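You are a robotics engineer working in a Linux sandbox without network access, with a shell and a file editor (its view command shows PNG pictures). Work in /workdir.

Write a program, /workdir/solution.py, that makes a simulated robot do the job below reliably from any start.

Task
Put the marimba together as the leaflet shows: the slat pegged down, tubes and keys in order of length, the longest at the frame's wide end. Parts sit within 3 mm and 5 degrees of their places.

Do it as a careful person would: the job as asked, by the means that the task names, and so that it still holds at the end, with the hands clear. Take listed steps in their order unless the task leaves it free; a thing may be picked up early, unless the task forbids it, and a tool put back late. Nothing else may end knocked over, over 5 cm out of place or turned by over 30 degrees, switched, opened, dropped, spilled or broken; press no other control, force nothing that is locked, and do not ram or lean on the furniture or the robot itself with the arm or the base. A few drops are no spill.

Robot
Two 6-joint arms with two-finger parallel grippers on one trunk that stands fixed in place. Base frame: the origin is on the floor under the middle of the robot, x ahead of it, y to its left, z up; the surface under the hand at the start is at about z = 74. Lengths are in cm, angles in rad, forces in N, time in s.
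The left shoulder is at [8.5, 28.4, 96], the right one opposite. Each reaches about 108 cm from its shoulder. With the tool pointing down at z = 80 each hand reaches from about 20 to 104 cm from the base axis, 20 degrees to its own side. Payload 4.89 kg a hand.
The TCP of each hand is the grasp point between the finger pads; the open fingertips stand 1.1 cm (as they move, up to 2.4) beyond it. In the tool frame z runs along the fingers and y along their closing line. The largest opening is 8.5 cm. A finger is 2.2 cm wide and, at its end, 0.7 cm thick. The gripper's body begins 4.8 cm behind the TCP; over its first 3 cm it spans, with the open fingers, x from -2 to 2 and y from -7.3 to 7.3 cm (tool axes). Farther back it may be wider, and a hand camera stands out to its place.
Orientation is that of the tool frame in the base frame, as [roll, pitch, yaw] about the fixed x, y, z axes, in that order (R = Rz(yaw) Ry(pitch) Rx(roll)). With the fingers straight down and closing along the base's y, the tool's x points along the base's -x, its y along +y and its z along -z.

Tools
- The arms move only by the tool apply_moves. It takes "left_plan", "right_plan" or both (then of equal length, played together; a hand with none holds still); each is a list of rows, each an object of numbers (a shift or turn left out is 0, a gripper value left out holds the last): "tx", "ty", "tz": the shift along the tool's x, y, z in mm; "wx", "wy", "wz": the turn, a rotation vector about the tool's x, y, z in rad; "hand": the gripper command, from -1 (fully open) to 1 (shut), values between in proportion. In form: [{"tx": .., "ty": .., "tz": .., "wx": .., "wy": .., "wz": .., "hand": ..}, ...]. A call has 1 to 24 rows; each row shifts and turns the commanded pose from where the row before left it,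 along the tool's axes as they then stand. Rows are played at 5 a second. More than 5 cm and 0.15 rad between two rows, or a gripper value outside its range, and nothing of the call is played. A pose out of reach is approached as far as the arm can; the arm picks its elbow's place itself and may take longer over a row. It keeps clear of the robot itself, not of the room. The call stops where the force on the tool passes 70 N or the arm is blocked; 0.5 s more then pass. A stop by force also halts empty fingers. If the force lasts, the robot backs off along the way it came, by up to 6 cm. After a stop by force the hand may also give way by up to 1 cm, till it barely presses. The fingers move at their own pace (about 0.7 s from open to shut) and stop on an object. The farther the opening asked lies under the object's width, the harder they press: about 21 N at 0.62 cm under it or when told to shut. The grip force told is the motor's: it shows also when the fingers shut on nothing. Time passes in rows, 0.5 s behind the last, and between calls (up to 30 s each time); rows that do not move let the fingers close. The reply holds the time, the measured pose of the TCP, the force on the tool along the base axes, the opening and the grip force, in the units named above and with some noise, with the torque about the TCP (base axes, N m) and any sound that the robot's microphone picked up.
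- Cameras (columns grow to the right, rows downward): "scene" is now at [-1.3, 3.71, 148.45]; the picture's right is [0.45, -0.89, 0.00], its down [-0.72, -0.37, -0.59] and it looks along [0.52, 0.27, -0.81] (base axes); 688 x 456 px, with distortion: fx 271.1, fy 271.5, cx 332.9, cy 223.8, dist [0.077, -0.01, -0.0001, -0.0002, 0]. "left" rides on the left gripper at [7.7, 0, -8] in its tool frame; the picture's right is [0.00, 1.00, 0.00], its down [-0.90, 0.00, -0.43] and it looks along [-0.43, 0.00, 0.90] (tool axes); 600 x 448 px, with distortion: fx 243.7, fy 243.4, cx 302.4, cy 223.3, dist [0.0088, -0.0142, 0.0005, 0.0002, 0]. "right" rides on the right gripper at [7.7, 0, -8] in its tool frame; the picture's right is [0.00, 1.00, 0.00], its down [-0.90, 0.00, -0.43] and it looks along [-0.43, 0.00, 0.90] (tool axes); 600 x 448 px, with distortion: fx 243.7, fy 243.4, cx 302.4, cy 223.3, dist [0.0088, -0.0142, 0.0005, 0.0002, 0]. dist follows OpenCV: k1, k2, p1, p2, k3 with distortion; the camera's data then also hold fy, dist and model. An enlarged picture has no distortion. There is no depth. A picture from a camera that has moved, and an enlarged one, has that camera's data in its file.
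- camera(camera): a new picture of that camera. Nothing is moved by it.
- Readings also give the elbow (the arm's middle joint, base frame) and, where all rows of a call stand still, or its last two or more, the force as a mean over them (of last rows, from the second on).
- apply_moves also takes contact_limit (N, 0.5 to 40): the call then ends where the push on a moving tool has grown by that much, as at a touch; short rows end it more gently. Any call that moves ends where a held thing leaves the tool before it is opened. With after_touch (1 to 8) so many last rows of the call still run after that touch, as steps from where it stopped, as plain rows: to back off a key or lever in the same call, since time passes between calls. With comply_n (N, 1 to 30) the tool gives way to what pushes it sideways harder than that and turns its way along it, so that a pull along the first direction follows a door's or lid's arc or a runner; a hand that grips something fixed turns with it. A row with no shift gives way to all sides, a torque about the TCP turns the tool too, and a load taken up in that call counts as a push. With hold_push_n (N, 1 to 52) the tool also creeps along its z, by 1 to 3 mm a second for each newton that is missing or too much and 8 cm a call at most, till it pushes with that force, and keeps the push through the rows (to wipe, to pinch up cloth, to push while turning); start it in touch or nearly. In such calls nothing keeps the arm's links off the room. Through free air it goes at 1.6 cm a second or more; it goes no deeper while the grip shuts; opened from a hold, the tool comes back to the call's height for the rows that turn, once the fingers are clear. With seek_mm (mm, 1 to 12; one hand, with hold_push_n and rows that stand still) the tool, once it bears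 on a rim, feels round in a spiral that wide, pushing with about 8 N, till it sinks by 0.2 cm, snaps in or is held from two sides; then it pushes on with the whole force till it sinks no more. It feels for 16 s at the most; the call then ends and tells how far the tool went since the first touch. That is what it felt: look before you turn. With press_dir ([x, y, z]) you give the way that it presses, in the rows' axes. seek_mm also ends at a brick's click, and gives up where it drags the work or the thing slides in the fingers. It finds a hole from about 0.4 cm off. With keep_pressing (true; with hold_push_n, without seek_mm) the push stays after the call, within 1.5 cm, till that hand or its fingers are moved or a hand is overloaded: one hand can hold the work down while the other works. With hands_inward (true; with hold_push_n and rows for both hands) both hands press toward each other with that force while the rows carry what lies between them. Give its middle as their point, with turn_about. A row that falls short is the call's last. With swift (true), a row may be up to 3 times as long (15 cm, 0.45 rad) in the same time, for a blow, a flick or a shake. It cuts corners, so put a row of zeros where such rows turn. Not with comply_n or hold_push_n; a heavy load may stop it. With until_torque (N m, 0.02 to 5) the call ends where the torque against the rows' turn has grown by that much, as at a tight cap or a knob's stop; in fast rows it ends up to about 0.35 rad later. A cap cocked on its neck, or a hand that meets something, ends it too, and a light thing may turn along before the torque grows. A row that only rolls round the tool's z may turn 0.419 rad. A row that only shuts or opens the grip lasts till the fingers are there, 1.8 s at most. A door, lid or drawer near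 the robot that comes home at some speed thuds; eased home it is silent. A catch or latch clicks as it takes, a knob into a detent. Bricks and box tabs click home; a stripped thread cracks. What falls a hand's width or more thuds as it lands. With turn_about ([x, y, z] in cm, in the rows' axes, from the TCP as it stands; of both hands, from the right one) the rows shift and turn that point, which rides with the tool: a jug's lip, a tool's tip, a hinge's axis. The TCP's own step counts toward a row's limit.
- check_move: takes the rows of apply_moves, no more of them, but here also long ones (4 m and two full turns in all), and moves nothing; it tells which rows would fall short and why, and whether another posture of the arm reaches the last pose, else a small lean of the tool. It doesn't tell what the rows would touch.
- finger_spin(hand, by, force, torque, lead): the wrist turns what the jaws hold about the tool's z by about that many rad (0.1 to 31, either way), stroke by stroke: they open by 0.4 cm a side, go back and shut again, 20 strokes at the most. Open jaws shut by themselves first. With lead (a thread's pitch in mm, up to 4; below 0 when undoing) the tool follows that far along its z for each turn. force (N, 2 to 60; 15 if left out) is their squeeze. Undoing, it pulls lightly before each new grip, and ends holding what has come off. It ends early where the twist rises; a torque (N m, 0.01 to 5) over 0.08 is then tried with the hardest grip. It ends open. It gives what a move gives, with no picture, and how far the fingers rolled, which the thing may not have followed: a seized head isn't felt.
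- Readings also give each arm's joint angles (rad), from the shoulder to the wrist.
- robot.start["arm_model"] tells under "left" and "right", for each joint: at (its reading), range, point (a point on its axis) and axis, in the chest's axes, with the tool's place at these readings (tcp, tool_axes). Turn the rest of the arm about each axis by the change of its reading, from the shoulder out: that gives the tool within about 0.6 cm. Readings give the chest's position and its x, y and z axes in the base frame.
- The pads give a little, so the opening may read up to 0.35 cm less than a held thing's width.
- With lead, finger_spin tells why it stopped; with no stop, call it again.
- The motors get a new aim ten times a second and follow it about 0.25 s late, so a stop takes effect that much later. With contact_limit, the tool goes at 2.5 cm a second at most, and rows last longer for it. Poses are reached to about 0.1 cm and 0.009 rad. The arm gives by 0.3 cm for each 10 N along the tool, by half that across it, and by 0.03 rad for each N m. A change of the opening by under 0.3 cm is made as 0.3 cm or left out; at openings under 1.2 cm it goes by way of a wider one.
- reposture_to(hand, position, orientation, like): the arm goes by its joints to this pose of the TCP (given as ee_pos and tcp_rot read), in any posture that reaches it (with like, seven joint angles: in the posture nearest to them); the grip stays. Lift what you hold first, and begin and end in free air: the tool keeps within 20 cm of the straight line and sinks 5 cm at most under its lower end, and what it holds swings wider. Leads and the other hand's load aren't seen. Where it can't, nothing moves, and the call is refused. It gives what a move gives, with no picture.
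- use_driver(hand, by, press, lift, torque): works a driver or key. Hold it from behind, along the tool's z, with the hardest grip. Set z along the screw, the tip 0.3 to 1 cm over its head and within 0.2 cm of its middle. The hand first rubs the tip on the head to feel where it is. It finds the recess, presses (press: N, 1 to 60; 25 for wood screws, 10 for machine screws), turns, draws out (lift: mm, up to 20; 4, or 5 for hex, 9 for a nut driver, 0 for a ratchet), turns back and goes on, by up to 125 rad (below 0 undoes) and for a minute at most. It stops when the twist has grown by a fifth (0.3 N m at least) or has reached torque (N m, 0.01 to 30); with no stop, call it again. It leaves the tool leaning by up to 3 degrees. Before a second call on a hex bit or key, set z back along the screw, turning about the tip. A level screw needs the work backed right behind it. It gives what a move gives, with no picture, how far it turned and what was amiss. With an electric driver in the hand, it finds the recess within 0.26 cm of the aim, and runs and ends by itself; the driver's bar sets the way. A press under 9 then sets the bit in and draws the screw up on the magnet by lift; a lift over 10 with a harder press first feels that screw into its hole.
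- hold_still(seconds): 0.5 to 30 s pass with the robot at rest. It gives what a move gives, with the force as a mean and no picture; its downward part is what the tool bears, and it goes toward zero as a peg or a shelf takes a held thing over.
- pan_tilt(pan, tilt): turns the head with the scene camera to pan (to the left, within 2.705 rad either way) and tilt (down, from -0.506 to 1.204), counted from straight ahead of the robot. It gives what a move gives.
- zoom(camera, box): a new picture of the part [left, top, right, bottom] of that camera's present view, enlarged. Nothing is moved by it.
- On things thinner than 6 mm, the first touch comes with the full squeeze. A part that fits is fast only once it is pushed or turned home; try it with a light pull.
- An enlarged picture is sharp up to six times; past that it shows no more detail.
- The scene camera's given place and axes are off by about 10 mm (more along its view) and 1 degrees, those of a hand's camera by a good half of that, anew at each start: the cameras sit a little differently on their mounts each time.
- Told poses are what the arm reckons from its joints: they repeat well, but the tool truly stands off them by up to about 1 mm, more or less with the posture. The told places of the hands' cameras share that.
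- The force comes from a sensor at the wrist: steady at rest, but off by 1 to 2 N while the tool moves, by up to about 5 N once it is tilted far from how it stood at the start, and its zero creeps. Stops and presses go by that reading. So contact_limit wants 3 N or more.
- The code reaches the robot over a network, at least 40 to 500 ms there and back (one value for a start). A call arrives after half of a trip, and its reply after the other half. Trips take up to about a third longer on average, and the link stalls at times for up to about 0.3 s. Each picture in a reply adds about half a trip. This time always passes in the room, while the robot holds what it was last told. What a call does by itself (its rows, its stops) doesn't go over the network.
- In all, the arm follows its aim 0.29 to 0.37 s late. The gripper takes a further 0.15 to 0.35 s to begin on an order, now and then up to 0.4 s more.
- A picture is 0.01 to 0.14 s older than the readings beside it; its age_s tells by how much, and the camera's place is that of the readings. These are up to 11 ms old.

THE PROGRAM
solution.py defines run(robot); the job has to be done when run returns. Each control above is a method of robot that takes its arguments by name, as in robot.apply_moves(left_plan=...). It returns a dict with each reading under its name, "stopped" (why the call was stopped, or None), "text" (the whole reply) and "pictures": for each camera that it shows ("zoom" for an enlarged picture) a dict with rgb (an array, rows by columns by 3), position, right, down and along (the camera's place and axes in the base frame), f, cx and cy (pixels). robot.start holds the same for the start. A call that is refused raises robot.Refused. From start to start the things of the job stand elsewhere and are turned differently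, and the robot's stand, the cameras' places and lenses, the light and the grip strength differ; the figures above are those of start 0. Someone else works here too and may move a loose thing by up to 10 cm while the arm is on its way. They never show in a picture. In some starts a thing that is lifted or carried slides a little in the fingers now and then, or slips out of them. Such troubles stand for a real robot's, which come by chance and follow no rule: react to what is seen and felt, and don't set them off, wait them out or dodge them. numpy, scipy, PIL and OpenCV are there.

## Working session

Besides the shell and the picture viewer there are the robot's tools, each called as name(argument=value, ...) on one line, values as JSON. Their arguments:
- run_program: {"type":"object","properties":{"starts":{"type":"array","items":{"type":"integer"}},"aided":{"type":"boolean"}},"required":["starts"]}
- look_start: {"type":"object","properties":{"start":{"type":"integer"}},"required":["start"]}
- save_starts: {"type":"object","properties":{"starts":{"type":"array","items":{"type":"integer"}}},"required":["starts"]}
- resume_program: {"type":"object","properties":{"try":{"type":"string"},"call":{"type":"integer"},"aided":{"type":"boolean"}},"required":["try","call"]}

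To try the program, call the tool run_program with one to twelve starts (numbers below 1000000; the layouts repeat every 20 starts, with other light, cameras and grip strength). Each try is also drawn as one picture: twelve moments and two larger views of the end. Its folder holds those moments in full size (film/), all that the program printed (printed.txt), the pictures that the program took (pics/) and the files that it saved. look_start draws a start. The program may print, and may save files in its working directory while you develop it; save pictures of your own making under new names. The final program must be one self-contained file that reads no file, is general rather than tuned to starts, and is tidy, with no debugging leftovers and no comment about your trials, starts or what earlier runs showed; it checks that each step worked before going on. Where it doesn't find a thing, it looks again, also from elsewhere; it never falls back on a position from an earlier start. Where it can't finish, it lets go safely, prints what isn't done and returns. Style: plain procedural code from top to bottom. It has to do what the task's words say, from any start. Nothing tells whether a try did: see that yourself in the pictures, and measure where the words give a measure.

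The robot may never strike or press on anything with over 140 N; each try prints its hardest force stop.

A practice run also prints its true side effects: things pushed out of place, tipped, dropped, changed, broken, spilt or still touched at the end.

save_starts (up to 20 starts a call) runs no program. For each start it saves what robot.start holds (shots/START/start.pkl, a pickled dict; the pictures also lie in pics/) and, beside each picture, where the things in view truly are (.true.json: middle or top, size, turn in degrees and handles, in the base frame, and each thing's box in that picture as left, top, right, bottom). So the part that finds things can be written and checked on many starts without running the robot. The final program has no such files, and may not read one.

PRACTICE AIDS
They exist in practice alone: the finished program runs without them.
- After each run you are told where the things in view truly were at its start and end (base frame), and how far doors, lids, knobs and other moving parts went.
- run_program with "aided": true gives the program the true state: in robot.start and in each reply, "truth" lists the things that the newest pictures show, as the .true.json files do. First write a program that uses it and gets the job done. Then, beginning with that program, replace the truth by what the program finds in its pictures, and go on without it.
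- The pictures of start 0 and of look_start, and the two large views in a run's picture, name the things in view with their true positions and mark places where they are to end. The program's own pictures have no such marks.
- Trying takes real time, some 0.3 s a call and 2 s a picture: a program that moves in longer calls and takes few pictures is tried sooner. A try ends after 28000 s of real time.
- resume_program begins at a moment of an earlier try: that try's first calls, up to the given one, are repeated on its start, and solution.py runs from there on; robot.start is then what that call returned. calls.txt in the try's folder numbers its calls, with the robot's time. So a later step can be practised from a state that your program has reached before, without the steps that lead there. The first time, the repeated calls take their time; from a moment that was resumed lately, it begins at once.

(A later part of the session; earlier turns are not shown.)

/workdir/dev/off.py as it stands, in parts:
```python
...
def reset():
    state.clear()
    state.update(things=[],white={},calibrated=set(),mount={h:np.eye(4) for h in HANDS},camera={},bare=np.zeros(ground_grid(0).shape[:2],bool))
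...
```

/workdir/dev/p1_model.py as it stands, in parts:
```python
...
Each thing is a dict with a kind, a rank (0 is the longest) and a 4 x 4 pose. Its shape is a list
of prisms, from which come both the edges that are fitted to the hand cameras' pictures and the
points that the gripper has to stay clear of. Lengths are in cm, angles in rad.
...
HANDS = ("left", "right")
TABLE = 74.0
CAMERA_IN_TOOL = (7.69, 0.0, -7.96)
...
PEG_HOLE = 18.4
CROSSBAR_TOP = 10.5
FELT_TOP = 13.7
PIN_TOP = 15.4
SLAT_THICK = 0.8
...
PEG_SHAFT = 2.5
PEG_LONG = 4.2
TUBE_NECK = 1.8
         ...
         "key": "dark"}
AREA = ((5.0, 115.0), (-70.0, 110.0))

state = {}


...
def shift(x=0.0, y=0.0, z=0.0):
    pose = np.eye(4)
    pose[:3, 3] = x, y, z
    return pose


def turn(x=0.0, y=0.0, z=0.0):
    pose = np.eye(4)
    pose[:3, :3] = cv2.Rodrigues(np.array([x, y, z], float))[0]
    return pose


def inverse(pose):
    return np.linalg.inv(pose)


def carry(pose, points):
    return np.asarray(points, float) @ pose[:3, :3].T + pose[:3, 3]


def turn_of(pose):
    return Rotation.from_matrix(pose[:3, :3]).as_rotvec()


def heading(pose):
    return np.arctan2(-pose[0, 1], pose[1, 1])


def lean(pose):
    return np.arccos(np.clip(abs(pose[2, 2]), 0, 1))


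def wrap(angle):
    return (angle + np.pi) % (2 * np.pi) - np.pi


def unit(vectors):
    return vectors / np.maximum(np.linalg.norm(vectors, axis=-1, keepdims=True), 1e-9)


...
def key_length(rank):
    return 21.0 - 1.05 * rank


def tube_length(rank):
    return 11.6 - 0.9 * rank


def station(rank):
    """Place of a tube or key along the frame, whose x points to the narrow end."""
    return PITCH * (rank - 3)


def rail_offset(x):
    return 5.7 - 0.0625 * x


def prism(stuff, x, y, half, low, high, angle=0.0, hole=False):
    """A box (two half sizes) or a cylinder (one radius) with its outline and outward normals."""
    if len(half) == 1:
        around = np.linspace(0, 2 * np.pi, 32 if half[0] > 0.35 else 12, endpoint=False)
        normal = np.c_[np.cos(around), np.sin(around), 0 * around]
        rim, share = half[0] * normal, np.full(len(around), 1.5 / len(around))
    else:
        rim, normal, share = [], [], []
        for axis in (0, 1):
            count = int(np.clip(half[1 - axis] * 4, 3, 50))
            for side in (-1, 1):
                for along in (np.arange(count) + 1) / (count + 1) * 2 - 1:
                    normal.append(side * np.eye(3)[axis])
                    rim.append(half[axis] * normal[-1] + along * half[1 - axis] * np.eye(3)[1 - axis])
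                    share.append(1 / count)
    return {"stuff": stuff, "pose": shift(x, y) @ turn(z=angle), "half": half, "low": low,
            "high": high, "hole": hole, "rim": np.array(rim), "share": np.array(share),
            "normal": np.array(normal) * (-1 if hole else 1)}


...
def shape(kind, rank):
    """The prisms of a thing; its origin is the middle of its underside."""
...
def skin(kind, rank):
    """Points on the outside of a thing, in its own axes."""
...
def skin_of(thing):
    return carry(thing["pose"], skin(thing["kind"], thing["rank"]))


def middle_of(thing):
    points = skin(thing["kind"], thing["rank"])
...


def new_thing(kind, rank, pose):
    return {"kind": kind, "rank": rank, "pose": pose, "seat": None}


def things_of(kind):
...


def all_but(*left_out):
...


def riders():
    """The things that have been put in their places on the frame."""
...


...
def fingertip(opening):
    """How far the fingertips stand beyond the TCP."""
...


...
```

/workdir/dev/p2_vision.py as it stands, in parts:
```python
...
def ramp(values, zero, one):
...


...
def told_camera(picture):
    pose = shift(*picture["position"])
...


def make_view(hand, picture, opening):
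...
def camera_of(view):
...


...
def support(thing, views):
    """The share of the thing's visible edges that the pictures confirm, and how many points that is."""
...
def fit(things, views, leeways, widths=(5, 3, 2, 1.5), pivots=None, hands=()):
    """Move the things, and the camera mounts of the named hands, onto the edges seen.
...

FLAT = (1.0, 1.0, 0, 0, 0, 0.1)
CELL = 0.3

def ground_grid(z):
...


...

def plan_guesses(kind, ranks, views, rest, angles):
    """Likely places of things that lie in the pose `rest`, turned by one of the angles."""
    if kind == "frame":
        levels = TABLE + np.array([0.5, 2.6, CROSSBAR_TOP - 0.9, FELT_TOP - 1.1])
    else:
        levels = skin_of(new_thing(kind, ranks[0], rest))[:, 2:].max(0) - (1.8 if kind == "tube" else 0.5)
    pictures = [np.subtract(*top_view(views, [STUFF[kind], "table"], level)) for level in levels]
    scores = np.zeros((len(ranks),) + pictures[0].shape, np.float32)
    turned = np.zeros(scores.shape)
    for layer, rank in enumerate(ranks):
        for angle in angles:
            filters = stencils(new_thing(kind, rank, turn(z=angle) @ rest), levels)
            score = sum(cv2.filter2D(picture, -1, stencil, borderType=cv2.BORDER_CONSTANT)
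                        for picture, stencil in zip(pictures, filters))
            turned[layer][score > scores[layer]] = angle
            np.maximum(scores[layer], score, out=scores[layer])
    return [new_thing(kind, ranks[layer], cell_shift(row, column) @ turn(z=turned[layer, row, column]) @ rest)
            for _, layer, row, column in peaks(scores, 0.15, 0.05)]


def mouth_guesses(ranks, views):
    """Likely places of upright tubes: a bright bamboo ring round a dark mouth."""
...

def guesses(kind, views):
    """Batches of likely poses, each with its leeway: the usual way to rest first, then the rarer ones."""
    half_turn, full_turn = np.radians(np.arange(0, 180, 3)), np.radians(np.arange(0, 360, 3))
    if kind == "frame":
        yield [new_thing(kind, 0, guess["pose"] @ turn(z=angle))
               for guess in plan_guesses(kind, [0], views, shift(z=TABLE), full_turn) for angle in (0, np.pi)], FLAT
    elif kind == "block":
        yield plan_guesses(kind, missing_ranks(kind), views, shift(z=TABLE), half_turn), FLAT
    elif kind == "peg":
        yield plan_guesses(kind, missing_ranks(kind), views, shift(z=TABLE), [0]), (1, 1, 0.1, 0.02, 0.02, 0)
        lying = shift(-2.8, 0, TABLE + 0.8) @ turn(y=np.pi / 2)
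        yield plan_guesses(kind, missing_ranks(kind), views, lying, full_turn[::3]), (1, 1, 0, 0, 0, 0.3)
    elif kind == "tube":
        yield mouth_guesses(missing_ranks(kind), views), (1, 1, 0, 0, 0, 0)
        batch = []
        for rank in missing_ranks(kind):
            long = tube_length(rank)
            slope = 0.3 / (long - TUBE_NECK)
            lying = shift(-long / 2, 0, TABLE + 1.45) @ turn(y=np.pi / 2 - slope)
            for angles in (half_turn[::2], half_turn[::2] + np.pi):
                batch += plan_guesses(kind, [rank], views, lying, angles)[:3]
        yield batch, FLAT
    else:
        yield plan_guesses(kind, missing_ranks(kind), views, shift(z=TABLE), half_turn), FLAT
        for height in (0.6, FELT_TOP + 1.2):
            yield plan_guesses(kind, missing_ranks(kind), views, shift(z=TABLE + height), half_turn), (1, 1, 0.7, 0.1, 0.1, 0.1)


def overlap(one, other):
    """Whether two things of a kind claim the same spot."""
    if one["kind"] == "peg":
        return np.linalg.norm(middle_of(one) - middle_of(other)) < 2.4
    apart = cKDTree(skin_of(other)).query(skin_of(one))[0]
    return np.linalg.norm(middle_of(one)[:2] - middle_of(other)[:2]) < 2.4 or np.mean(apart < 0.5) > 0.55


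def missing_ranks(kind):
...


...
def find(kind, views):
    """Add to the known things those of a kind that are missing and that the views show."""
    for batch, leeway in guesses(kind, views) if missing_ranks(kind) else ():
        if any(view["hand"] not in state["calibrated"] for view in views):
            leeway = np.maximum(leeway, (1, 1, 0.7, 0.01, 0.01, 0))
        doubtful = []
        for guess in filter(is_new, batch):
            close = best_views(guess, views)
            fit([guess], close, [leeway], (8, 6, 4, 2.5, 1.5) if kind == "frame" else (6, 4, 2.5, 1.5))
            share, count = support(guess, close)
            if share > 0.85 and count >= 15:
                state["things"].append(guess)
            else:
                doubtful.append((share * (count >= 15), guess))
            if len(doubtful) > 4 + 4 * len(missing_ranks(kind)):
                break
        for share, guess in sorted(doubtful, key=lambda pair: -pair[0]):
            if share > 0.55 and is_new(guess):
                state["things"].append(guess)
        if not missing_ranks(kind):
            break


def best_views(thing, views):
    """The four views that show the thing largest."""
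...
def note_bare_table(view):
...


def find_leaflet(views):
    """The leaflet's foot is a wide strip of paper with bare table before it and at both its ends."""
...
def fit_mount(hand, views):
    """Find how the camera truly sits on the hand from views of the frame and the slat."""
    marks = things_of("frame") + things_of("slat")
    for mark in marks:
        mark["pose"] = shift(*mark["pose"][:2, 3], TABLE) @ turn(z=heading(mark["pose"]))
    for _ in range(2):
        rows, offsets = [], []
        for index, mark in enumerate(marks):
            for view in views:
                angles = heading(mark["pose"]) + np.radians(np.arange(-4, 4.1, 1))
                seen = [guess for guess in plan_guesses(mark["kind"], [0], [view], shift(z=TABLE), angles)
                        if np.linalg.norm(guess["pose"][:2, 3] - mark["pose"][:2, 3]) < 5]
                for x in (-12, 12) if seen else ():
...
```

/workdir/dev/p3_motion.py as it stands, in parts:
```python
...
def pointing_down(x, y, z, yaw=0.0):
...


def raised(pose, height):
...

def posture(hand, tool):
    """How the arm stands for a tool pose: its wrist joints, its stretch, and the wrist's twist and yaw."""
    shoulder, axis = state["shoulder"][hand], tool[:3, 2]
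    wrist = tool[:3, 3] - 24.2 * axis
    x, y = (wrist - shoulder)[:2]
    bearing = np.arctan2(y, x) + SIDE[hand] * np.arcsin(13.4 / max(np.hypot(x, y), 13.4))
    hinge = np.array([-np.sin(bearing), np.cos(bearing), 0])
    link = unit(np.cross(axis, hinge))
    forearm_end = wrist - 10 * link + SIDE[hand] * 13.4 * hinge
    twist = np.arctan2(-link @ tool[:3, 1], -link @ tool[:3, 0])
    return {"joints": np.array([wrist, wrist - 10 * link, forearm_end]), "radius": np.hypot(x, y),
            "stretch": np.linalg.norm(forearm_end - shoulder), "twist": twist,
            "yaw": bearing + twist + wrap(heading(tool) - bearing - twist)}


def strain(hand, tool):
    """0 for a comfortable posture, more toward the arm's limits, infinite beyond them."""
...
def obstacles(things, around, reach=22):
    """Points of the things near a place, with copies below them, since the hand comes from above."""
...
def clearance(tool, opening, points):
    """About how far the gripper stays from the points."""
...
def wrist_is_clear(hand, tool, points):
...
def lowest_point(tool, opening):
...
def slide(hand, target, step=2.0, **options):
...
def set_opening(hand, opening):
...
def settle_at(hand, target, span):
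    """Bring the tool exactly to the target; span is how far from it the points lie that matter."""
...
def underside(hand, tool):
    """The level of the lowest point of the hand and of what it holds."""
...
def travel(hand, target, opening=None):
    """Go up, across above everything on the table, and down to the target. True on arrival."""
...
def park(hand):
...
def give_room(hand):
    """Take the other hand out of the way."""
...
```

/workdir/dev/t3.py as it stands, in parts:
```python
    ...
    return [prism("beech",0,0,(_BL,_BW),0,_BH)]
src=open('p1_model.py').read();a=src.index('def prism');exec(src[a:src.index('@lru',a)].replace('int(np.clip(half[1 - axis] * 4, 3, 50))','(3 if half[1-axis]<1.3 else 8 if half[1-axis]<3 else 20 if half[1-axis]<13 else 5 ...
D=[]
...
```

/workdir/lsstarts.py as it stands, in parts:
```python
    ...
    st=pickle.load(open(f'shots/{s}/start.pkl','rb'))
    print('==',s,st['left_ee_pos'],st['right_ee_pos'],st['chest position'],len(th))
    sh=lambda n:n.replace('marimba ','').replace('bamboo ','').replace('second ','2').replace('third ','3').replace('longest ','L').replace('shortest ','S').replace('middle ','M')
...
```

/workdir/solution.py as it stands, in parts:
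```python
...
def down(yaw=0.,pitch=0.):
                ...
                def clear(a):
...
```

```bash
cd /workdir/dev; cat > p4_watch.py <<'E'
# ---------------------------------------------------------------- keeping track of the table

CALIBRATION_STOPS = ((0, 0, 33, 0.0), (0, -4, 27, 1.1), (0, 4, 27, -1.1), (-4, 0, 22, 0.0))
SURVEY_STOPS = ((-12, 28), (13, 34), (-6, 48))


def look(hand):
    reply = state["robot"].camera(camera=hand)
    take_readings(reply)
    view = make_view(hand, reply["pictures"][hand], state["opening"][hand])
    if hand in state["calibrated"]:
        note_bare_table(view)
    dev_view(view, reply)  #D
    return view


def look_down_on(hand, x, y, height=33, yaw=0.0):
    """A view from above a place, or from as near to that as the arm gets."""
    foot = state["shoulder"][hand][:2]
    outward = np.array([x, y]) - foot
    place = foot + unit(outward) * np.clip(np.linalg.norm(outward), 24, 82)
    give_room(hand)
    travel(hand, pointing_down(*place, TABLE + height, yaw), None if state["load"] else 8.5)
    return look(hand)


def nearer_hand(y):
    return "left" if y > 0 else "right"


def the_frame():
    return things_of("frame")[0]


def loose_things():
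    held = [state["load"]["thing"]] if state["load"] else []
    return [thing for thing in all_but(*riders(), *held) if thing["kind"] not in ("frame", "leaflet")]


def forget(*things):
    state["things"] = all_but(*things)


def calibrate(hand, gaze):
    """Find the frame and the slat, and by them the mount of the hand's camera. Returns the views."""
    for x, y in ((-6, 0), (0, 0), (-4, 15), (-4, -15), (8, 0), (-4, 35), (-4, -35)):
        views = [look_down_on(hand, gaze[0] + x, gaze[1] + y)]
        for kind in ("frame", "slat"):
            find(kind, views)
        marks = things_of("frame") + things_of("slat")
        if things_of("frame"):
            centre = np.mean([mark["pose"][:2, 3] for mark in marks], axis=0)
            views += [look_down_on(hand, *(centre + stop[:2]), *stop[2:]) for stop in CALIBRATION_STOPS[1:]]
            if fit_mount(hand, views):
                return views
        log("calibration failed", hand, len(marks))  #D
        forget(*marks)
        state["mount"][hand] = np.eye(4)
    return None


def survey(gaze):
    """Calibrate both cameras and find everything on the table."""
    views = []
    for hand in HANDS:
        own = calibrate(hand, gaze)
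        if own is None:
            return False
        for view in own:
            note_bare_table(view)
        gaze = the_frame()["pose"][:2, 3]
        views += own + [look_down_on(hand, gaze[0] + x, gaze[1] + SIDE[hand] * y) for x, y in SURVEY_STOPS]
    for kind in ("slat", "tube", "block", "peg", "key"):
        find(kind, views)
    things = state["things"]
    fit(things, views, [0.3 * thing["leeway"] * (1, 1, 0, 0, 0, 1) for thing in things], (3, 2, 1.5), hands=HANDS)
    find_leaflet(views)
    dev_world()  #D
    return True


def search(kinds, near):
    """Look for what is missing, first around a place and then all over the table."""
    stops = [(near[0] + x, near[1] + y, 33, yaw) for x, y, yaw in ((0, 0, 0), (5, -9, 0.8), (5, 9, -0.8), (-12, 0, 0))]
    centre = state["centre"]
    stops += [(centre[0] + x, centre[1] + y, 33, 0) for y in (48, 24, 0, -24, -48) for x in (-12, 14)]
    views = []
    for stop in stops:
        if not any(missing_ranks(kind) for kind in kinds):
            break
        views = views[-2:] + [look_down_on(nearer_hand(stop[1]), *stop)]
        if things_of("frame"):
            kinds = set(kinds) | {thing["kind"] for thing in drop_moved_things(views[-1])}
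        for kind in kinds:
            find(kind, views)
        log("search", kinds, stop, [missing_ranks(kind) for kind in kinds])  #D
    dev_world()  #D


def drop_moved_things(view, target=None):
    """Forget and return the loose things that the view shows to be no longer where they were."""
    moved = []
    for thing in loose_things():
        far = np.linalg.norm(middle_of(thing) - camera_of(view)[:3, 3]) > 48
        share, count = (1, 0) if far else support(thing, [view])
        if thing is not target and (count < 40 or share > 0.7):
            continue
        before = thing["pose"]
        fit([thing], [view], [0.4 * thing["leeway"]], (6, 4, 2, 1.5))
        share, count = support(thing, [view])
        log("  review", thing["kind"], thing["rank"], share, count, (thing["pose"] - before)[:3, 3], dev_error(thing))  #D
        if share < (0.6 if thing is target else 0.4) or np.linalg.norm((thing["pose"] - before)[:3, 3]) > 0.8:
            moved.append(thing)
        elif thing is not target and share < 0.7:
            thing["pose"] = before
    forget(*moved)
    return moved


def table_is_as_known(view, target):
    """Check the things in view; any that have been moved are found again."""
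    moved = drop_moved_things(view, target)
    kinds = {thing["kind"] for thing in moved}
    if moved:
        log("MOVED", [(thing["kind"], thing["rank"]) for thing in moved])  #D
        search(kinds, middle_of(moved[0]))
    return not moved


def frame_is_as_known(view):
    """Fit the frame to the view; if it has been moved, find it again."""
    frame = the_frame()
    before = frame["pose"] = levelled(frame["pose"])
    fit([frame], [view], [(0.3, 0.3, 0.1, 0.003, 0.003, 0.01)], (6, 4, 2, 1.5), [before @ shift(z=12)])
    share = support(frame, [view])[0]
    log("  frame", share, (frame["pose"] - before)[:3, 3], dev_error(frame))  #D
    if share < 0.5:
        forget(frame)
        search(["frame"], before[:3, 3])
        if not things_of("frame"):
            raise Stuck("the frame cannot be found")
    for rider in riders():
        rider["pose"] = the_frame()["pose"] @ rider["seat"]
    return share >= 0.5


def holding():
    load = state["load"]
    return bool(load) and state["opening"][load["hand"]] > 0.35 * WIDTH[load["thing"]["kind"]]


def locate_load(view):
    """Measure how the held thing sits between the fingers, where it may have slid or swung."""
    load = state["load"]
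    thing, pads = load["thing"], view["tool"] @ shift(z=1.8)
    starts = [(0, 0, (0.05, 0.04, 0.05, 0.004, 0.012, 0.01)), (0, 0, (0.5, 0.05, 0.4, 0.02, 0.15, 0.02))]
    starts += [(slid, swung, starts[1][2]) for swung in (0, 0.1, -0.1, 0.22, -0.22, 0.4, -0.4, 0.65, -0.65, 1, -1)
               for slid in (0, 0.7, -0.7) if slid or swung]
    best = (0, None)
    for index, (slid, swung, leeway) in enumerate(starts):
        thing["pose"] = pads @ shift(x=slid) @ turn(y=swung) @ inverse(pads) @ view["tool"] @ load["hold"]
        fit([thing], [view], [leeway], (12, 8, 5, 3, 1.5) if index else (4, 2, 1.5), [pads])
        share, count = support(thing, [view])
        log("    load start", index, share, count, (inverse(view["tool"]) @ thing["pose"] - load["hold"])[:3, 3], turn_of(inverse(view["tool"]) @ thing["pose"] @ inverse(load["hold"])) * 100)  #D
        if count >= 20 and share > best[0] + 0.04:
            best = share, inverse(view["tool"]) @ thing["pose"]
        if index and best[0] > 0.75:
            break
    if best[0] > 0.5:
        load["hold"] = best[1]
    thing["pose"] = view["tool"] @ load["hold"]
    log("  load", best[0], dev_error(thing))  #D
    return best[0] > 0.5


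E
cat > p5_plan.py <<'E'
# ---------------------------------------------------------------- planning a move

def holds(thing):
    """Ways to hold a thing: (cost, its pose in the tool's axes, how far short of its seat it is let go)."""
    kind, tip = thing["kind"], fingertip(WIDTH[thing["kind"]])
    ways = []
    if kind in BARS:
        offsets = (2.4, 7.2) if kind == "slat" else np.arange(0, key_length(thing["rank"]) / 2 - 1.1, 1.2)
        for offset in {way * offset for offset in offsets for way in (-1, 1)}:
            for slant in (0, 0.15, -0.15, 0.3, -0.3):
                tool = shift(offset, 0, 0.18 + np.sin(abs(slant))) @ turn(y=slant) @ DOWN @ shift(z=-tip)
                ways.append((0.3 * abs(offset) + 0.08 * offset ** 2 + 8 * abs(slant), inverse(tool), 0))
        return sorted(ways, key=lambda way: way[0])
    top, depth = (PEG_LONG, 1.3) if kind == "peg" else (tube_length(thing["rank"]), 1.15)
    lying = lean(thing["pose"]) > 0.9
    for slant in (-0.52, -0.65, -0.79, -0.92, -1.05) if lying else (0, 0.2, -0.2, 0.4, -0.4):
        lead = min(0.8, 1.2 * abs(slant), 0.6 / np.cos(slant) - 1.1 if lying and kind == "peg" else 1)
        tool = shift(z=top - depth) @ turn(y=slant) @ DOWN @ shift(lead * np.sign(slant), 0, -tip)
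        short = max(0, depth + (1.1 - lead) * np.sin(abs(slant)) - 1.55)
        ways.append((3 * abs(slant + 0.75 * lying), inverse(tool), short))
    if lying:
        grip, beyond = (top - 0.85, 0.6) if kind == "peg" else ((top - TUBE_NECK) / 2, 1.0)
        for slant in (np.pi / 2, -np.pi / 2):
            ways.append((1, inverse(shift(z=grip) @ turn(y=slant) @ DOWN @ shift(z=beyond - tip)), 0))
    return sorted(ways, key=lambda way: way[0])


def stances(kind, pose, hold, points, margins):
    """Tool poses that hold a thing at a pose with room for the gripper: (cost, tool, opening)."""
    found = []
    for spin in np.linspace(0, 2 * np.pi, 2 if kind in BARS else 24, endpoint=False):
        tool = pose @ turn(z=spin) @ inverse(hold)
        lift = TABLE + 0.12 - lowest_point(tool, WIDTH[kind])
        if tool[2, 2] > -0.45 or abs(tool[2, 1]) > (0.5 if kind in BARS else 0.12) or lift > 0.4:
            continue
        tool = raised(tool, max(lift, 0))
        near = points[points[:, 2] > lowest_point(tool, WIDTH[kind]) - 0.05]
        for margin in margins:
            gap = clearance(tool, WIDTH[kind] + margin, near)
            if gap > 0.1:
                found.append((4 * ramp(gap, 1.2, 0) ** 2 + 0.6 * ramp(gap, 3, 0) + 1.5 - margin, tool,
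                              WIDTH[kind] + margin))
    return found


def best_stance(hand, found, pose, points):
    """The cheapest stance that the arm reaches, down at the pose and lifted clear above it."""
    rated = [(cost + max(strain(hand, tool), strain(hand, raised(tool, max(CLEAR_LEVEL - pose[2, 3], 8)))),
              tool, opening) for cost, tool, opening in found]
    for stance in sorted(rated, key=lambda stance: stance[0]):
        if np.isfinite(stance[0]) and wrist_is_clear(hand, stance[1], points):
            return stance
    return np.inf, None, None


def where(place):
    return the_frame()["pose"] @ place["seat"] if "seat" in place else place["spot"]


def plan_move(thing, place, ignored=()):
    """The best hand, hold and stance for bringing a thing straight to a place, or None."""
    kind, goal, others = thing["kind"], where(place), all_but(thing, *ignored)
    here, there = obstacles(others, middle_of(thing), 40), obstacles(others, goal[:3, 3], 40)
    best = {"cost": np.inf}
    for cost, hold, short in holds(thing):
        if cost >= best["cost"]:
            break
        picks = stances(kind, thing["pose"], hold, here, (1.5, 1.0, 0.6))
        puts = stances(kind, raised(goal, short), hold, there, (0.9,)) if picks else []
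        for hand in HANDS:
            pick, put = best_stance(hand, picks, thing["pose"], here), best_stance(hand, puts, goal, there)
            total = cost + pick[0] + put[0] + 4 * thing["failed"].count(hand) - 0.6
            if total < best["cost"]:
                best = {"cost": total, "hand": hand, "thing": thing, "place": place, "hold": hold, "short": short,
                        "grip": inverse(thing["pose"]) @ pick[1], "opening": pick[2]}
    return best if np.isfinite(best["cost"]) else None


def free_spots(thing):
    """Places on bare table where a thing could rest meanwhile, the roomiest and handiest first."""
    free = cv2.morphologyEx(state["bare"].astype(np.uint8), cv2.MORPH_CLOSE, np.ones((5, 5), np.uint8))
    for other in all_but(thing):
        free[cells_of(skin_of(other))] = 0
    room = CELL * cv2.distanceTransform(np.pad(free[1:-1, 1:-1], 1), cv2.DIST_L2, 3)
    if thing["kind"] in BARS:
        rests = [(0, turn(z=angle) @ shift(z=TABLE)) for angle in np.arange(6) * np.pi / 6]
    else:
        rests = [(0 if thing["kind"] == "tube" else 6, shift(z=TABLE))]
        if lean(thing["pose"]) > 0.9:
            rests += [(3, turn(z=angle) @ lying_pose(thing["kind"], thing["rank"])) for angle in np.arange(8) * np.pi / 4]
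    grid = ground_grid(0)[::12, ::12].reshape(-1, 3)
    handy = sum(ramp(abs(np.linalg.norm(grid[:, :2] - state["shoulder"][hand][:2], axis=1) - 55), 15, 35)
                for hand in HANDS)
    spots = []
    for cost, rest in rests:
        points = carry(rest, skin(thing["kind"], thing["rank"])[::3])
        gaps = room[cells_of(grid[:, None] + points)].min(1)
        costs = np.where(gaps > 2, cost + 3 * handy - np.minimum(gaps, 8), np.inf)
        for _ in range(6):
            index = costs.argmin()
            if np.isfinite(costs[index]):
                spots.append((costs[index], {"spot": shift(*grid[index]) @ rest}))
            costs[np.linalg.norm(grid - grid[index], axis=1) < 9] = np.inf
    return [place for _, place in sorted(spots, key=lambda spot: spot[0])]


def plan_detour(thing, place):
    """A move that makes the straight one possible: of the thing to a free spot, or of a neighbour aside."""
    for spot in free_spots(thing):
        plan = plan_move(thing, spot)
        if plan and plan_move(new_thing(thing["kind"], thing["rank"], spot["spot"]), place, [thing]):
            return plan
    tree = cKDTree(skin_of(thing))
    neighbours = [(tree.query(skin_of(other))[0].min(), other) for other in loose_things()
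                  if other is not thing and other["kind"] in WIDTH]
    for gap, other in sorted(neighbours, key=lambda pair: pair[0]):
        for spot in free_spots(other) if gap < 7 else ():
            if tree.query(spot["spot"][:3, 3])[0] > 12 and (plan := plan_move(other, spot)):
                return plan
    return None


E
cat > p6_job.py <<'E'
# ---------------------------------------------------------------- picking up and putting down

def pick_up(plan):
    """Come down on the thing, looking twice on the way, and grip it. True if it is in the hand."""
    hand, thing = plan["hand"], plan["thing"]
    give_room(hand)
    if not travel(hand, raised(thing["pose"] @ plan["grip"], 8), plan["opening"]):
        thing["failed"].append(hand)
        return False
    for last in (False, True):
        if not table_is_as_known(look(hand), thing):
            return False
        grip = thing["pose"] @ plan["grip"]
        height = 0 if last else skin_of(thing)[:, 2].max() + 1 - lowest_point(grip, plan["opening"])
        slide(hand, raised(grip, state["aim"][hand][2, 3] - grip[2, 3]))
        stopped = slide(hand, raised(grip, min(height, 8)), 0.3 if last else 0.5, contact_limit=6)
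        if stopped and state["tool"][hand][2, 3] > grip[2, 3] + 0.25:
            log("BUMP", stopped, state["tool"][hand][:3, 3], grip[:3, 3])  #D
            thing["failed"].append(hand)
            slide(hand, raised(state["aim"][hand], 8))
            table_is_as_known(look(hand), thing)
            return False
    if stopped:
        slide(hand, raised(state["aim"][hand], 0.3))
    miss = (inverse(state["tool"][hand]) @ grip)[:3, 3]
    set_opening(hand, 0)
    log("  gripped", state["opening"][hand], miss, state["force"][hand])  #D
    if not -0.45 < state["opening"][hand] - WIDTH[thing["kind"]] < 0.7:
        set_opening(hand, plan["opening"])
        slide(hand, raised(state["aim"][hand], 8))
        return False
    state["load"] = {"hand": hand, "thing": thing, "hold": shift(miss[0], 0, miss[2]) @ plan["hold"],
                     "short": plan["short"], "from": {"spot": thing["pose"]}}
    slide(hand, raised(state["aim"][hand], 3), 0.8)
    return True


def entry_depth(thing, place):
    """How far above its seat a thing begins to engage."""
    if "spot" in place:
        return 0
    return {"slat": 0, "peg": PEG_SHAFT, "tube": tube_length(thing["rank"]) - TUBE_NECK,
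            "key": PIN_TOP - FELT_TOP}[thing["kind"]]


def guide_points(thing):
    """The points of a thing that have to meet the frame's holes or pins."""
    x = {"slat": PEG_HOLE, "key": rail_offset(station(thing["rank"]))}.get(thing["kind"], 0)
    return np.array([(-x, 0, 0), (x, 0, 0)], float)


def misfit(thing, goal):
    """How far a thing is from a pose: sideways, in height, and in lean."""
    local = inverse(goal) @ thing["pose"]
    points = guide_points(thing)
    apart = min((carry(local, points) - points[::way] for way in (1, -1)), key=np.linalg.norm)
    return np.linalg.norm(apart[:, :2], axis=1).max(), abs(apart[:, 2]).max(), np.arccos(min(local[2, 2], 1))


def height_above(goal):
    return state["load"]["thing"]["pose"][2, 3] - goal[2, 3]


def hover(goal, height):
    """Bring the held thing exactly above a pose."""
    load = state["load"]
    pose = raised(goal, height)
    tool = pose @ inverse(load["hold"])
    if state["aim"][load["hand"]][2, 3] > tool[2, 3] + 1.5:
        slide(load["hand"], raised(tool, state["aim"][load["hand"]][2, 3] - tool[2, 3]))
        if slide(load["hand"], tool, 0.5, contact_limit=6):
            return False
    elif slide(load["hand"], tool, 1.0):
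        return False
    settle_at(load["hand"], tool, carry(pose, guide_points(load["thing"])) - tool[:3, 3])
    log("  hover", height, misfit(load["thing"], pose))  #D
    return holding()


def lower(goal, height, step, limit):
    """Go straight down till the held thing is that high above a pose. False if it meets something first."""
    hand = state["load"]["hand"]
    drop = height_above(goal) - height
    stopped = drop > 0 and slide(hand, raised(state["aim"][hand], -drop), step, contact_limit=limit)
    log("  lower", height, height_above(goal), state["force"][hand], str(stopped)[:30])  #D
    return not stopped


def slat_hole(view, goal):
    """The goal, shifted by as much as the slat lies off its own place there."""
    slat = things_of("slat")[0]
    fit([slat], [view], [(0.1, 0.1, 0.02, 0, 0.002, 0.006)], (5, 3, 1.5), [slat["pose"]])
    slat["seat"] = inverse(the_frame()["pose"]) @ slat["pose"]
    x = (inverse(the_frame()["pose"]) @ goal)[0, 3]
    hole = carry(slat["pose"], (x * np.sign(slat["seat"][0, 0]), 0, 0))
    offset = hole - carry(the_frame()["pose"], (x, 0, CROSSBAR_TOP))
    log("  slat hole", offset, support(slat, [view]))  #D
    return shift(*offset[:2]) @ goal


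def feed_peg(goal, offset):
    """Put the peg's tip into the slat, draw the slat over the crossbar's hole, and push the peg down."""
    load = state["load"]
    hand = load["hand"]
    if lower(goal, PEG_SHAFT - 0.55, 0.12, 3.5):
        if np.linalg.norm(offset) > 0.05:
            slide(hand, shift(*offset) @ state["aim"][hand], 0.15)
        lower(goal, load["short"], 0.15, 5)
    for _ in range(3):
        before = height_above(goal)
        if before < load["short"] + 0.3 or not holding():
            break
        play(hand, [state["aim"][hand]] * 4, hold_push_n=12, seek_mm=3, press_dir=(-state["aim"][hand][2, :3]).tolist())
        log("  seek", before, height_above(goal), dev_last()[:60])  #D
        if height_above(goal) > before - 0.15:
            break
    return height_above(goal) < PEG_SHAFT - SLAT_THICK - 0.5


def bring_home(place, spin):
    """From above the place, look, line up and lower the held thing. True once it sits there."""
    load = state["load"]
    hand, thing = load["hand"], load["thing"]
    entry = entry_depth(thing, place)
    misses = 0
    for _ in range(9):
        view = look(hand)
        if not (holding() and locate_load(view)) or ("seat" in place and not frame_is_as_known(view)):
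            return False
        goal = mouth = where(place) @ spin
        if "seat" in place and thing["kind"] not in BARS:
            mouth = slat_hole(view, goal)
        sideways, upward, tilt = misfit(thing, goal)
        log("  misfit", sideways, upward, tilt, (inverse(mouth) @ thing["pose"])[:3, 3])  #D
        if upward < 0.25 and sideways < (0.07 + 0.02 * misses if thing["kind"] == "slat" else 0.25):
            return True
        high = height_above(goal) > entry + 3 and "seat" in place
        if not hover(mouth, entry + 0.7):
            return False
        if high:
            continue
        if "spot" in place:
            lower(goal, -0.3, 0.12, 3.5)
            return True
        if thing["kind"] == "peg":
            if feed_peg(goal, (goal - mouth)[:3, 3]):
                return True
        elif lower(goal, max(entry - 0.9, 0.5), 0.13, 3.5) and lower(goal, 0.5, 0.45, 7):
            lower(goal, -0.15, 0.1, 3)
            if thing["kind"] == "tube":
                return True
            misses += 1
            continue
        misses += 1
        slide(hand, raised(state["aim"][hand], entry + 0.9 - height_above(goal)), 0.8)
    return False


def let_go(opening):
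    hand = state["load"]["hand"]
    state["load"] = None
    set_opening(hand, opening)
    play(hand, [raised(state["aim"][hand], height) for height in (0.4, 0.9, 1.5, 2.2, 3, 4.5, 6, 8, 8, 8)])
    return hand


def put_down(place):
    """Carry the held thing to a place and leave it there. False if it is not there in the end."""
    load = state["load"]
    hand, thing = load["hand"], load["thing"]
    for _ in range(3):
        goal = where(place)
        points = obstacles(all_but(thing), goal[:3, 3], 40)
        found = stances(thing["kind"], raised(goal, load["short"]), load["hold"], points, (0.9,))
        cost, tool, opening = best_stance(hand, found, goal, points)
        if np.isinf(cost) or not holding():
            return False
        spin = turn(z=heading(inverse(goal) @ tool @ load["hold"]))
        give_room(hand)
        arrived = travel(hand, raised(tool, max(CLEAR_LEVEL - underside(hand, tool), 0)))
        if arrived and bring_home(place, spin) and holding():
            thing["pose"] = raised(where(place) @ spin, max(height_above(where(place)), 0) * ("seat" in place))
            let_go(opening)
            return True
    return False


def press_peg(hand, peg, goal):
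    """Push a peg that stands proud down with the shut fingers."""
    hold = inverse(shift(z=PEG_LONG) @ DOWN @ shift(z=-fingertip(0)))
    points = obstacles(all_but(peg), goal[:3, 3], 40)
    found = stances("peg", goal, hold, points, (0,))
    hand = min(HANDS, key=lambda other: best_stance(other, found, goal, points)[0] + (other != hand))
    tool = best_stance(hand, found, goal, points)[1]
    give_room(hand)
    if tool is not None and travel(hand, raised(tool, PEG_SHAFT), 0):
        slide(hand, raised(tool, -0.2), 0.2, contact_limit=5)
        for force in (12, 30, 48):
            if state["tool"][hand][2, 3] > tool[2, 3] + 0.05:
                play(hand, [state["aim"][hand]] * 8, hold_push_n=force)
        log("  pressed", state["tool"][hand][2, 3] - tool[2, 3])  #D
        peg["pose"] = raised(goal, max(0, state["tool"][hand][2, 3] - tool[2, 3]))
        slide(hand, raised(tool, 7))
        set_opening(hand, 4)
    return hand


def check_seat(thing, place, view):
    """Fit a thing where it was put and count it as seated if it is well within the tolerance."""
    goal = where(place)
    leeway = (0.2, 0.2, 0.1, 0.01, 0.02, 0.02) if thing["kind"] in BARS else (0.05, 0.05, 0.2, 0.01, 0.01, 0)
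    fit([thing], [view], [leeway], (7, 4, 2, 1.5), [thing["pose"] @ shift(z=entry_depth(thing, place))])
    share = support(thing, [view])[0]
    sideways, upward, tilt = misfit(thing, goal)
    seated = share > 0.5 and sideways < 0.3 and upward < 0.25 and tilt < 0.07
    log("  SEATED" if seated else "  NOT SEATED", thing["kind"], thing["rank"], share, sideways, upward, tilt, dev_error(thing))  #D
    thing["seat"] = inverse(the_frame()["pose"]) @ thing["pose"] if seated else None
    thing["leeway"] = LOOSE
    if share <= 0.5:
        forget(thing)
    return seated


def carry_out(plan):
    """Make the planned move and see what came of it."""
    hand, thing, place = plan["hand"], plan["thing"], plan["place"]
    log("PLAN", thing["kind"], thing["rank"], hand, plan["cost"], plan["opening"], list(place), dev_pose(thing["pose"] @ plan["grip"]), plan["hold"][:3, 3])  #D
    if not pick_up(plan):
        return
    if not put_down(place):
        thing["failed"].append(hand)
        empty_hand()
    elif "seat" in place:
        view = look(hand)
        if frame_is_as_known(view) and not check_seat(thing, place, view) and thing["kind"] == "peg":
            sideways, upward, tilt = misfit(thing, where(place))
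            if sideways < 0.3 and upward < PEG_SHAFT - SLAT_THICK and tilt < 0.15:
                check_seat(thing, place, look(press_peg(hand, thing, where(place))))


def empty_hand():
    """Set the held thing down on the table; if it has slipped out, find where it went."""
    load = state["load"]
    hand, thing = load["hand"], load["thing"]
    log("EMPTY HAND", holding())  #D
    load["short"] = 0
    for place in free_spots(thing)[:12] if holding() else ():
        if holding() and put_down(place):
            return
    if holding():
        tool = load["from"]["spot"] @ inverse(load["hold"])
        travel(hand, raised(tool, 8))
        slide(hand, tool, 0.3, contact_limit=4)
    where_lost = middle_of(thing)
    let_go(WIDTH[thing["kind"]] + 1)
    forget(thing)
    search([thing["kind"]], where_lost)


# ---------------------------------------------------------------- the job

def steps():
    """The leaflet's steps in their order."""
    slat_top = CROSSBAR_TOP + SLAT_THICK
    rows = [("the slat", "slat", 0, 0, CROSSBAR_TOP)]
    rows += [(f"the peg at the {end} end", "peg", 0, side * PEG_HOLE, slat_top - PEG_SHAFT)
             for end, side in (("wide", -1), ("narrow", 1))]
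    rows += [(f"tube {rank + 1}", "tube", rank, station(rank), slat_top + TUBE_NECK - tube_length(rank))
             for rank in range(7)]
    rows += [(f"key {rank + 1}", "key", rank, station(rank), FELT_TOP) for rank in range(7)]
    return [{"name": name, "kind": kind, "rank": rank, "seat": shift(x, 0, z) @ turn(z=np.pi / 2 * (kind == "key"))}
            for name, kind, rank, x, z in rows]


def rider_at(step):
    for rider in riders():
        if rider["kind"] == step["kind"] and abs(rider["seat"][0, 3] - step["seat"][0, 3]) < 1:
            return rider
    return None


def open_steps():
    return [step for step in steps() if rider_at(step) is None]


def attempt(step):
    """One try at a step, or at a move that prepares it."""
    def candidates():
        return [thing for thing in loose_things() if (thing["kind"], thing["rank"]) == (step["kind"], step["rank"])]

    if not candidates():
        search([step["kind"]], state["centre"])
    if not candidates():
        raise Stuck(f"{step['name']} cannot be found")
    plans = [plan for thing in candidates() if (plan := plan_move(thing, step))]
    plans = plans or [plan for thing in candidates() if (plan := plan_detour(thing, step))]
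    if not plans:
        raise Stuck(f"{step['name']} cannot be gripped where it lies")
    carry_out(min(plans, key=lambda plan: plan["cost"]))


def inspect(kind):
    """Look over the frame and check again all things of a kind that sit on it."""
    for _ in range(2):
        x, y = the_frame()["pose"][:2, 3]
        view = look_down_on(nearer_hand(y), x + 3, y, 30)
        if frame_is_as_known(view):
            for step in steps():
                if step["kind"] == kind and rider_at(step):
                    check_seat(rider_at(step), step, view)
            return


def assemble():
    tries = {}
    while todo := open_steps():
        step = todo[0]
        tries[step["name"]] = tries.get(step["name"], 0) + 1
        if tries[step["name"]] > 10:
            raise Stuck(f"{step['name']} does not go into its place")
        attempt(step)
        if all(other["kind"] != step["kind"] for other in open_steps()):
            inspect(step["kind"])


def set_up(robot):
    start = robot.start
    state.clear()
    state.update(robot=robot, things=[], felt=[], load=None, calibrated=set(), white={}, tool={}, opening={},
                 force={}, camera={}, shoulder={}, bias={hand: np.zeros(3) for hand in HANDS},
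                 mount={hand: np.eye(4) for hand in HANDS}, bare=np.zeros(ground_grid(0).shape[:2], bool))
    take_readings(start)
    chest = shift(*start["chest position"])
    chest[:3, :3] = np.array(start["chest axes"], float).T
    for hand in HANDS:
        tool, told = state["tool"][hand], told_camera(start["pictures"][hand])
        state["camera"][hand] = inverse(tool) @ told
        state["camera"][hand][:3, 3] = CAMERA_IN_TOOL
        state["bias"][hand] = told[:3, 3] - carry(tool, CAMERA_IN_TOOL)
        state["shoulder"][hand] = carry(chest, start["arm_model"][hand]["point"][0])
    take_readings(start)
    state["aim"] = dict(state["tool"])
    head = told_camera(start["pictures"]["scene"])
    state["centre"] = head[:3, 3] + head[:3, 2] * (TABLE - head[2, 3]) / head[2, 2]


def run(robot):
    set_up(robot)
    try:
        if not survey(state["centre"]):
            raise Stuck("the frame cannot be found")
        assemble()
    except (Stuck, robot.Refused) as trouble:
        print("Stopped:", trouble)
        if state["load"]:
            empty_hand()
    for hand in HANDS:
        park(hand)
    left_over = [step["name"] for step in open_steps()]
    print("Not done: " + ", ".join(left_over) if left_over else "The marimba is put together.")
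E
python3 - <<'E'
s=open('p1_model.py').read()
s=s.replace('''AREA = (''','''BARS = ("slat", "key")
WIDTH = {"slat": 4.2, "key": 3.0, "tube": 3.0, "peg": 1.6}
AREA = (''').replace('''state = {}
''','''FLAT = np.array([1.0, 1.0, 0, 0, 0, 0.1])
LOOSE = np.array([1.0, 1.0, 0.7, 0.1, 0.1, 0.1])

state = {}


class Stuck(Exception):
    """The job cannot go on."""
''').replace('''"pose": pose, "seat": None}''','''"pose": pose, "seat": None, "leeway": FLAT, "failed": []}''')
s=s.replace('''def wrap(angle)''','''def levelled(pose):
    return shift(*pose[:2, 3], TABLE) @ turn(z=heading(pose))


def wrap(angle)''').replace('''def prism(''','''def lying_pose(kind, rank):
    """How a peg or a tube rests on its side, its top toward x."""
    if kind == "peg":
        return shift(-2.8, 0, TABLE + 0.8) @ turn(y=np.pi / 2)
    return shift(-tube_length(rank) / 2, 0, TABLE + 1.48) @ turn(y=np.pi / 2 - 0.3 / (tube_length(rank) - TUBE_NECK))


def prism(''',1)
open('p1_model.py','w').write(s)
s=open('p2_vision.py').read()
s=s.replace('FLAT = (1.0, 1.0, 0, 0, 0, 0.1)\n','')
s=s.replace('''        mark["pose"] = shift(*mark["pose"][:2, 3], TABLE) @ turn(z=heading(mark["pose"]))''','''        mark["pose"], mark["leeway"] = levelled(mark["pose"]), FLAT''')
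a=s.index('def guesses(');b=s.index('def overlap')
s=s[:a]+'''def guesses(kind, views):
    """Batches of likely poses, each with its leeway: the usual way to rest first, then the rarer ones."""
    half_turn, full_turn = np.radians(np.arange(0, 180, 3)), np.radians(np.arange(0, 360, 3))
    upright = shift(z=TABLE)
    if kind == "frame":
        yield [new_thing(kind, 0, guess["pose"] @ turn(z=angle))
               for guess in plan_guesses(kind, [0], views, upright, full_turn) for angle in (0, np.pi)], FLAT
    elif kind == "block":
        yield plan_guesses(kind, [0], views, upright, half_turn), FLAT
    elif kind == "peg":
        yield plan_guesses(kind, [0], views, upright, [0]), np.array([1, 1, 0.15, 0.03, 0.03, 0])
        yield plan_guesses(kind, [0], views, lying_pose(kind, 0), full_turn[::3]), FLAT * (1, 1, 0, 0, 0, 3)
    elif kind == "tube":
        yield mouth_guesses(missing_ranks(kind), views), FLAT * (1, 1, 0, 0, 0, 0)
        yield [guess for rank in missing_ranks(kind) for angles in (half_turn[::2], half_turn[::2] + np.pi)
               for guess in plan_guesses(kind, [rank], views, lying_pose(kind, rank), angles)[:3]], FLAT
    else:
        yield plan_guesses(kind, missing_ranks(kind), views, upright, half_turn), FLAT
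        for height in (0.6, FELT_TOP + 1.2, CROSSBAR_TOP):
            yield plan_guesses(kind, missing_ranks(kind), views, shift(z=TABLE + height), half_turn), LOOSE


'''+s[b:]
s=s.replace('''            close = best_views(guess, views)
''','''            close, guess["leeway"] = best_views(guess, views), leeway
''')
s=s.replace('''def plan_guesses(''','''def cells_of(points):
    return tuple(np.clip(np.round((points[..., i] - low) / CELL), 0, (high - low) / CELL - 1).astype(int)
                 for i, (low, high) in enumerate(AREA))


def plan_guesses(''',1)
open('p2_vision.py','w').write(s)
E
cat > devhooks.py <<'E'


# ---- dev hooks
import pickle as _pk, time as _tm, traceback as _tb
_D = {"n": 0, "truth": {}, "last": None, "t0": _tm.process_time(), "calls": 0}
_NAMES=['longest','second longest','third longest','middle','third shortest','second shortest','shortest']
def _f(a):
    if isinstance(a,(float,np.floating)): return f"{a:.2f}"
    if isinstance(a,(np.ndarray,tuple,list)): return "["+" ".join(_f(x) for x in a)+"]"
    return str(a)
def log(*a): print(f"{_D['calls']}/{_D['n']}", *[_f(x) for x in a])
def dev_last(): return str(_D["last"]["stopped"])
def dev_pose(T): return np.r_[T[:3,3],heading(T),lean(T)]
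def dev_error(t):
    name={'frame':'marimba frame','slat':'tube slat','peg':'slat peg','tube':_NAMES[t['rank']]+' bamboo tube','key':_NAMES[t['rank']]+' marimba key'}.get(t['kind'])
    c=[middle_of(t)-q['centre'] for q in _D["truth"] if q['name']==name]
    return "err"+_f(min(c,key=np.linalg.norm)) if c else ""
def dev_world():
    log("WORLD", " ".join(f"{t['kind'][0]}{t['rank']}({middle_of(t)[0]:.1f},{middle_of(t)[1]:.1f}{',LYING' if lean(t['pose'])>.5 else ''})" for t in state["things"] if t["seat"] is None), len(state["things"]))
def dev_view(view, reply):
    _D["n"] += 1
    p=dict(reply["pictures"][view["hand"]]); p["png"]=cv2.imencode(".png",np.asarray(p.pop("rgb"),np.uint8))[1]
    st={k:v for k,v in state.items() if k!="robot"}; st["bare"]=np.packbits(st["bare"])
    _pk.dump({"picture":p,"hand":view["hand"],"state":st,"truth":_D["truth"],"call":_D["calls"]},open(f"v{_D['n']:03d}.pkl","wb"))
_take = take_readings
def take_readings(reply):
    if reply is not state["robot"].start: _D["calls"] += 1
    _D["last"] = reply
    if reply.get("truth"): _D["truth"] = reply["truth"]
    if "left_ee_pos" not in reply: log("NO READINGS", list(reply)); return
    _take(reply)
_play = play
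def play(hand, path, opening=None, **options):
    r = _play(hand, path, opening, **options)
    if r and "row's line" not in r and "seek_mm" not in options: log("STOP", hand, r[:150], dev_pose(state["tool"][hand]), dev_pose(path[-1]), state["opening"][hand], state["force"][hand])
    return r
_run = run
def run(robot):
    try: _run(robot)
    except Exception: print(_tb.format_exc())
    log("END sim", _D["last"]["time_s"], "cpu", _tm.process_time()-_D["t0"])
    print(" " * 3000)
E
cat > build.sh <<'E'
#!/bin/bash
# build.sh dev|final
cd /workdir/dev
if [ "$1" = final ]; then cat p[0-9]_*.py | grep -v '  #D$' > ../solution.py; else cat p[0-9]_*.py devhooks.py $2 > ../solution.py; fi
python3 -m py_compile ../solution.py && wc -l ../solution.py
E
chmod +x build.sh; ./build.sh dev
cat > t5.py <<'E'
exec(open('/workdir/dev/off.py').read())
exec(open('/workdir/dev/devhooks.py').read())
for s in sys.argv[1:]:
    reset();state.update(pickle.load(open(f'/tmp/st{s}.pkl','rb')));state.update(felt=[],load=None,shoulder={'left':np.array([6,42,96.]),'right':np.array([6,-42,96.])})
    for t in state['things']: t.update(failed=[],leeway=FLAT)
    for st in steps():
        t0=time.time();C=[t for t in loose_things() if (t['kind'],t['rank'])==(st['kind'],st['rank'])]
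        P=[p for t in C if (p:=plan_move(t,st))]
        if not P: print('none',st['name']);continue
        p=min(P,key=lambda p:p['cost']);t=p['thing'];g=where(st);pts=obstacles(all_but(t),g[:3,3],40);put=best_stance(p['hand'],stances(t['kind'],raised(g,p['short']),p['hold'],pts,(.9,)),g,pts)
        print(_f([st['name'][:8],p['hand'],p['cost'],p['opening'],dev_pose(t['pose']@p['grip']),dev_pose(put[1])[3:],put[0],p['hold'][0,3],time.time()-t0]))
        t['pose']=g;t['seat']=st['seat']
E
python3 t5.py 17
```

```text
1657 ../solution.py
[the slat right 3.47 5.70 [43.98 13.46 76.40 1.48 0.00] [-1.51 0.00] 2.84 -2.40 0.10]
[the peg  left 0.84 3.10 [44.98 -9.35 79.35 -3.14 0.01] [0.06 0.00] 0.60 -0.00 0.31]
[the peg  right 3.62 2.20 [42.17 -29.19 76.54 -0.02 0.92] [1.63 0.65] 1.03 1.41 0.08]
[tube 1 left 0.30 4.50 [38.02 -10.02 86.80 -0.79 0.00] [-1.51 0.00] 0.90 -0.00 0.06]
[tube 2 left 0.36 4.50 [38.68 62.59 85.90 1.05 0.00] [-1.51 0.00] 0.95 -0.00 0.06]
[tube 3 left 0.39 4.50 [49.67 -9.77 85.00 -0.79 0.00] [-0.98 0.00] 0.98 -0.00 0.08]
[tube 4 left 0.46 4.50 [39.12 41.26 84.10 0.52 0.00] [-0.98 0.00] 1.06 -0.00 0.07]
[tube 5 right 0.64 4.50 [39.29 -25.09 83.20 -0.00 0.00] [1.11 0.00] 1.23 -0.00 0.15]
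[tube 6 left 0.98 4.50 [40.56 52.73 82.30 0.79 0.00] [-0.98 0.00] 1.57 -0.00 0.15]
[tube 7 left 1.59 4.50 [44.93 -17.17 81.40 -0.79 0.00] [-0.72 0.00] 2.19 -0.00 0.24]
[key 1 left 0.34 4.50 [60.84 51.30 76.53 1.65 0.00] [0.06 0.00] 0.60 -0.00 0.01]
[key 2 left 1.96 4.50 [46.95 50.89 76.53 1.65 0.00] [0.06 0.00] 2.18 -0.00 0.09]
[key 3 left 1.59 4.50 [86.36 36.67 76.53 -0.10 0.00] [0.06 0.00] 2.18 -0.00 0.06]
[key 4 right 3.70 4.00 [61.99 -22.57 76.53 1.58 0.00] [0.06 0.00] 2.20 -0.00 0.30]
[key 5 left 1.64 4.50 [53.40 48.68 76.53 1.43 0.00] [0.06 0.00] 2.19 -0.00 0.07]
[key 6 right 1.67 4.50 [74.13 -16.05 76.53 1.67 0.00] [0.06 0.00] 2.20 -0.00 0.07]
[key 7 left 1.80 4.50 [57.10 -19.80 76.53 -1.55 0.00] [0.06 0.00] 2.20 -0.00 0.12]
```

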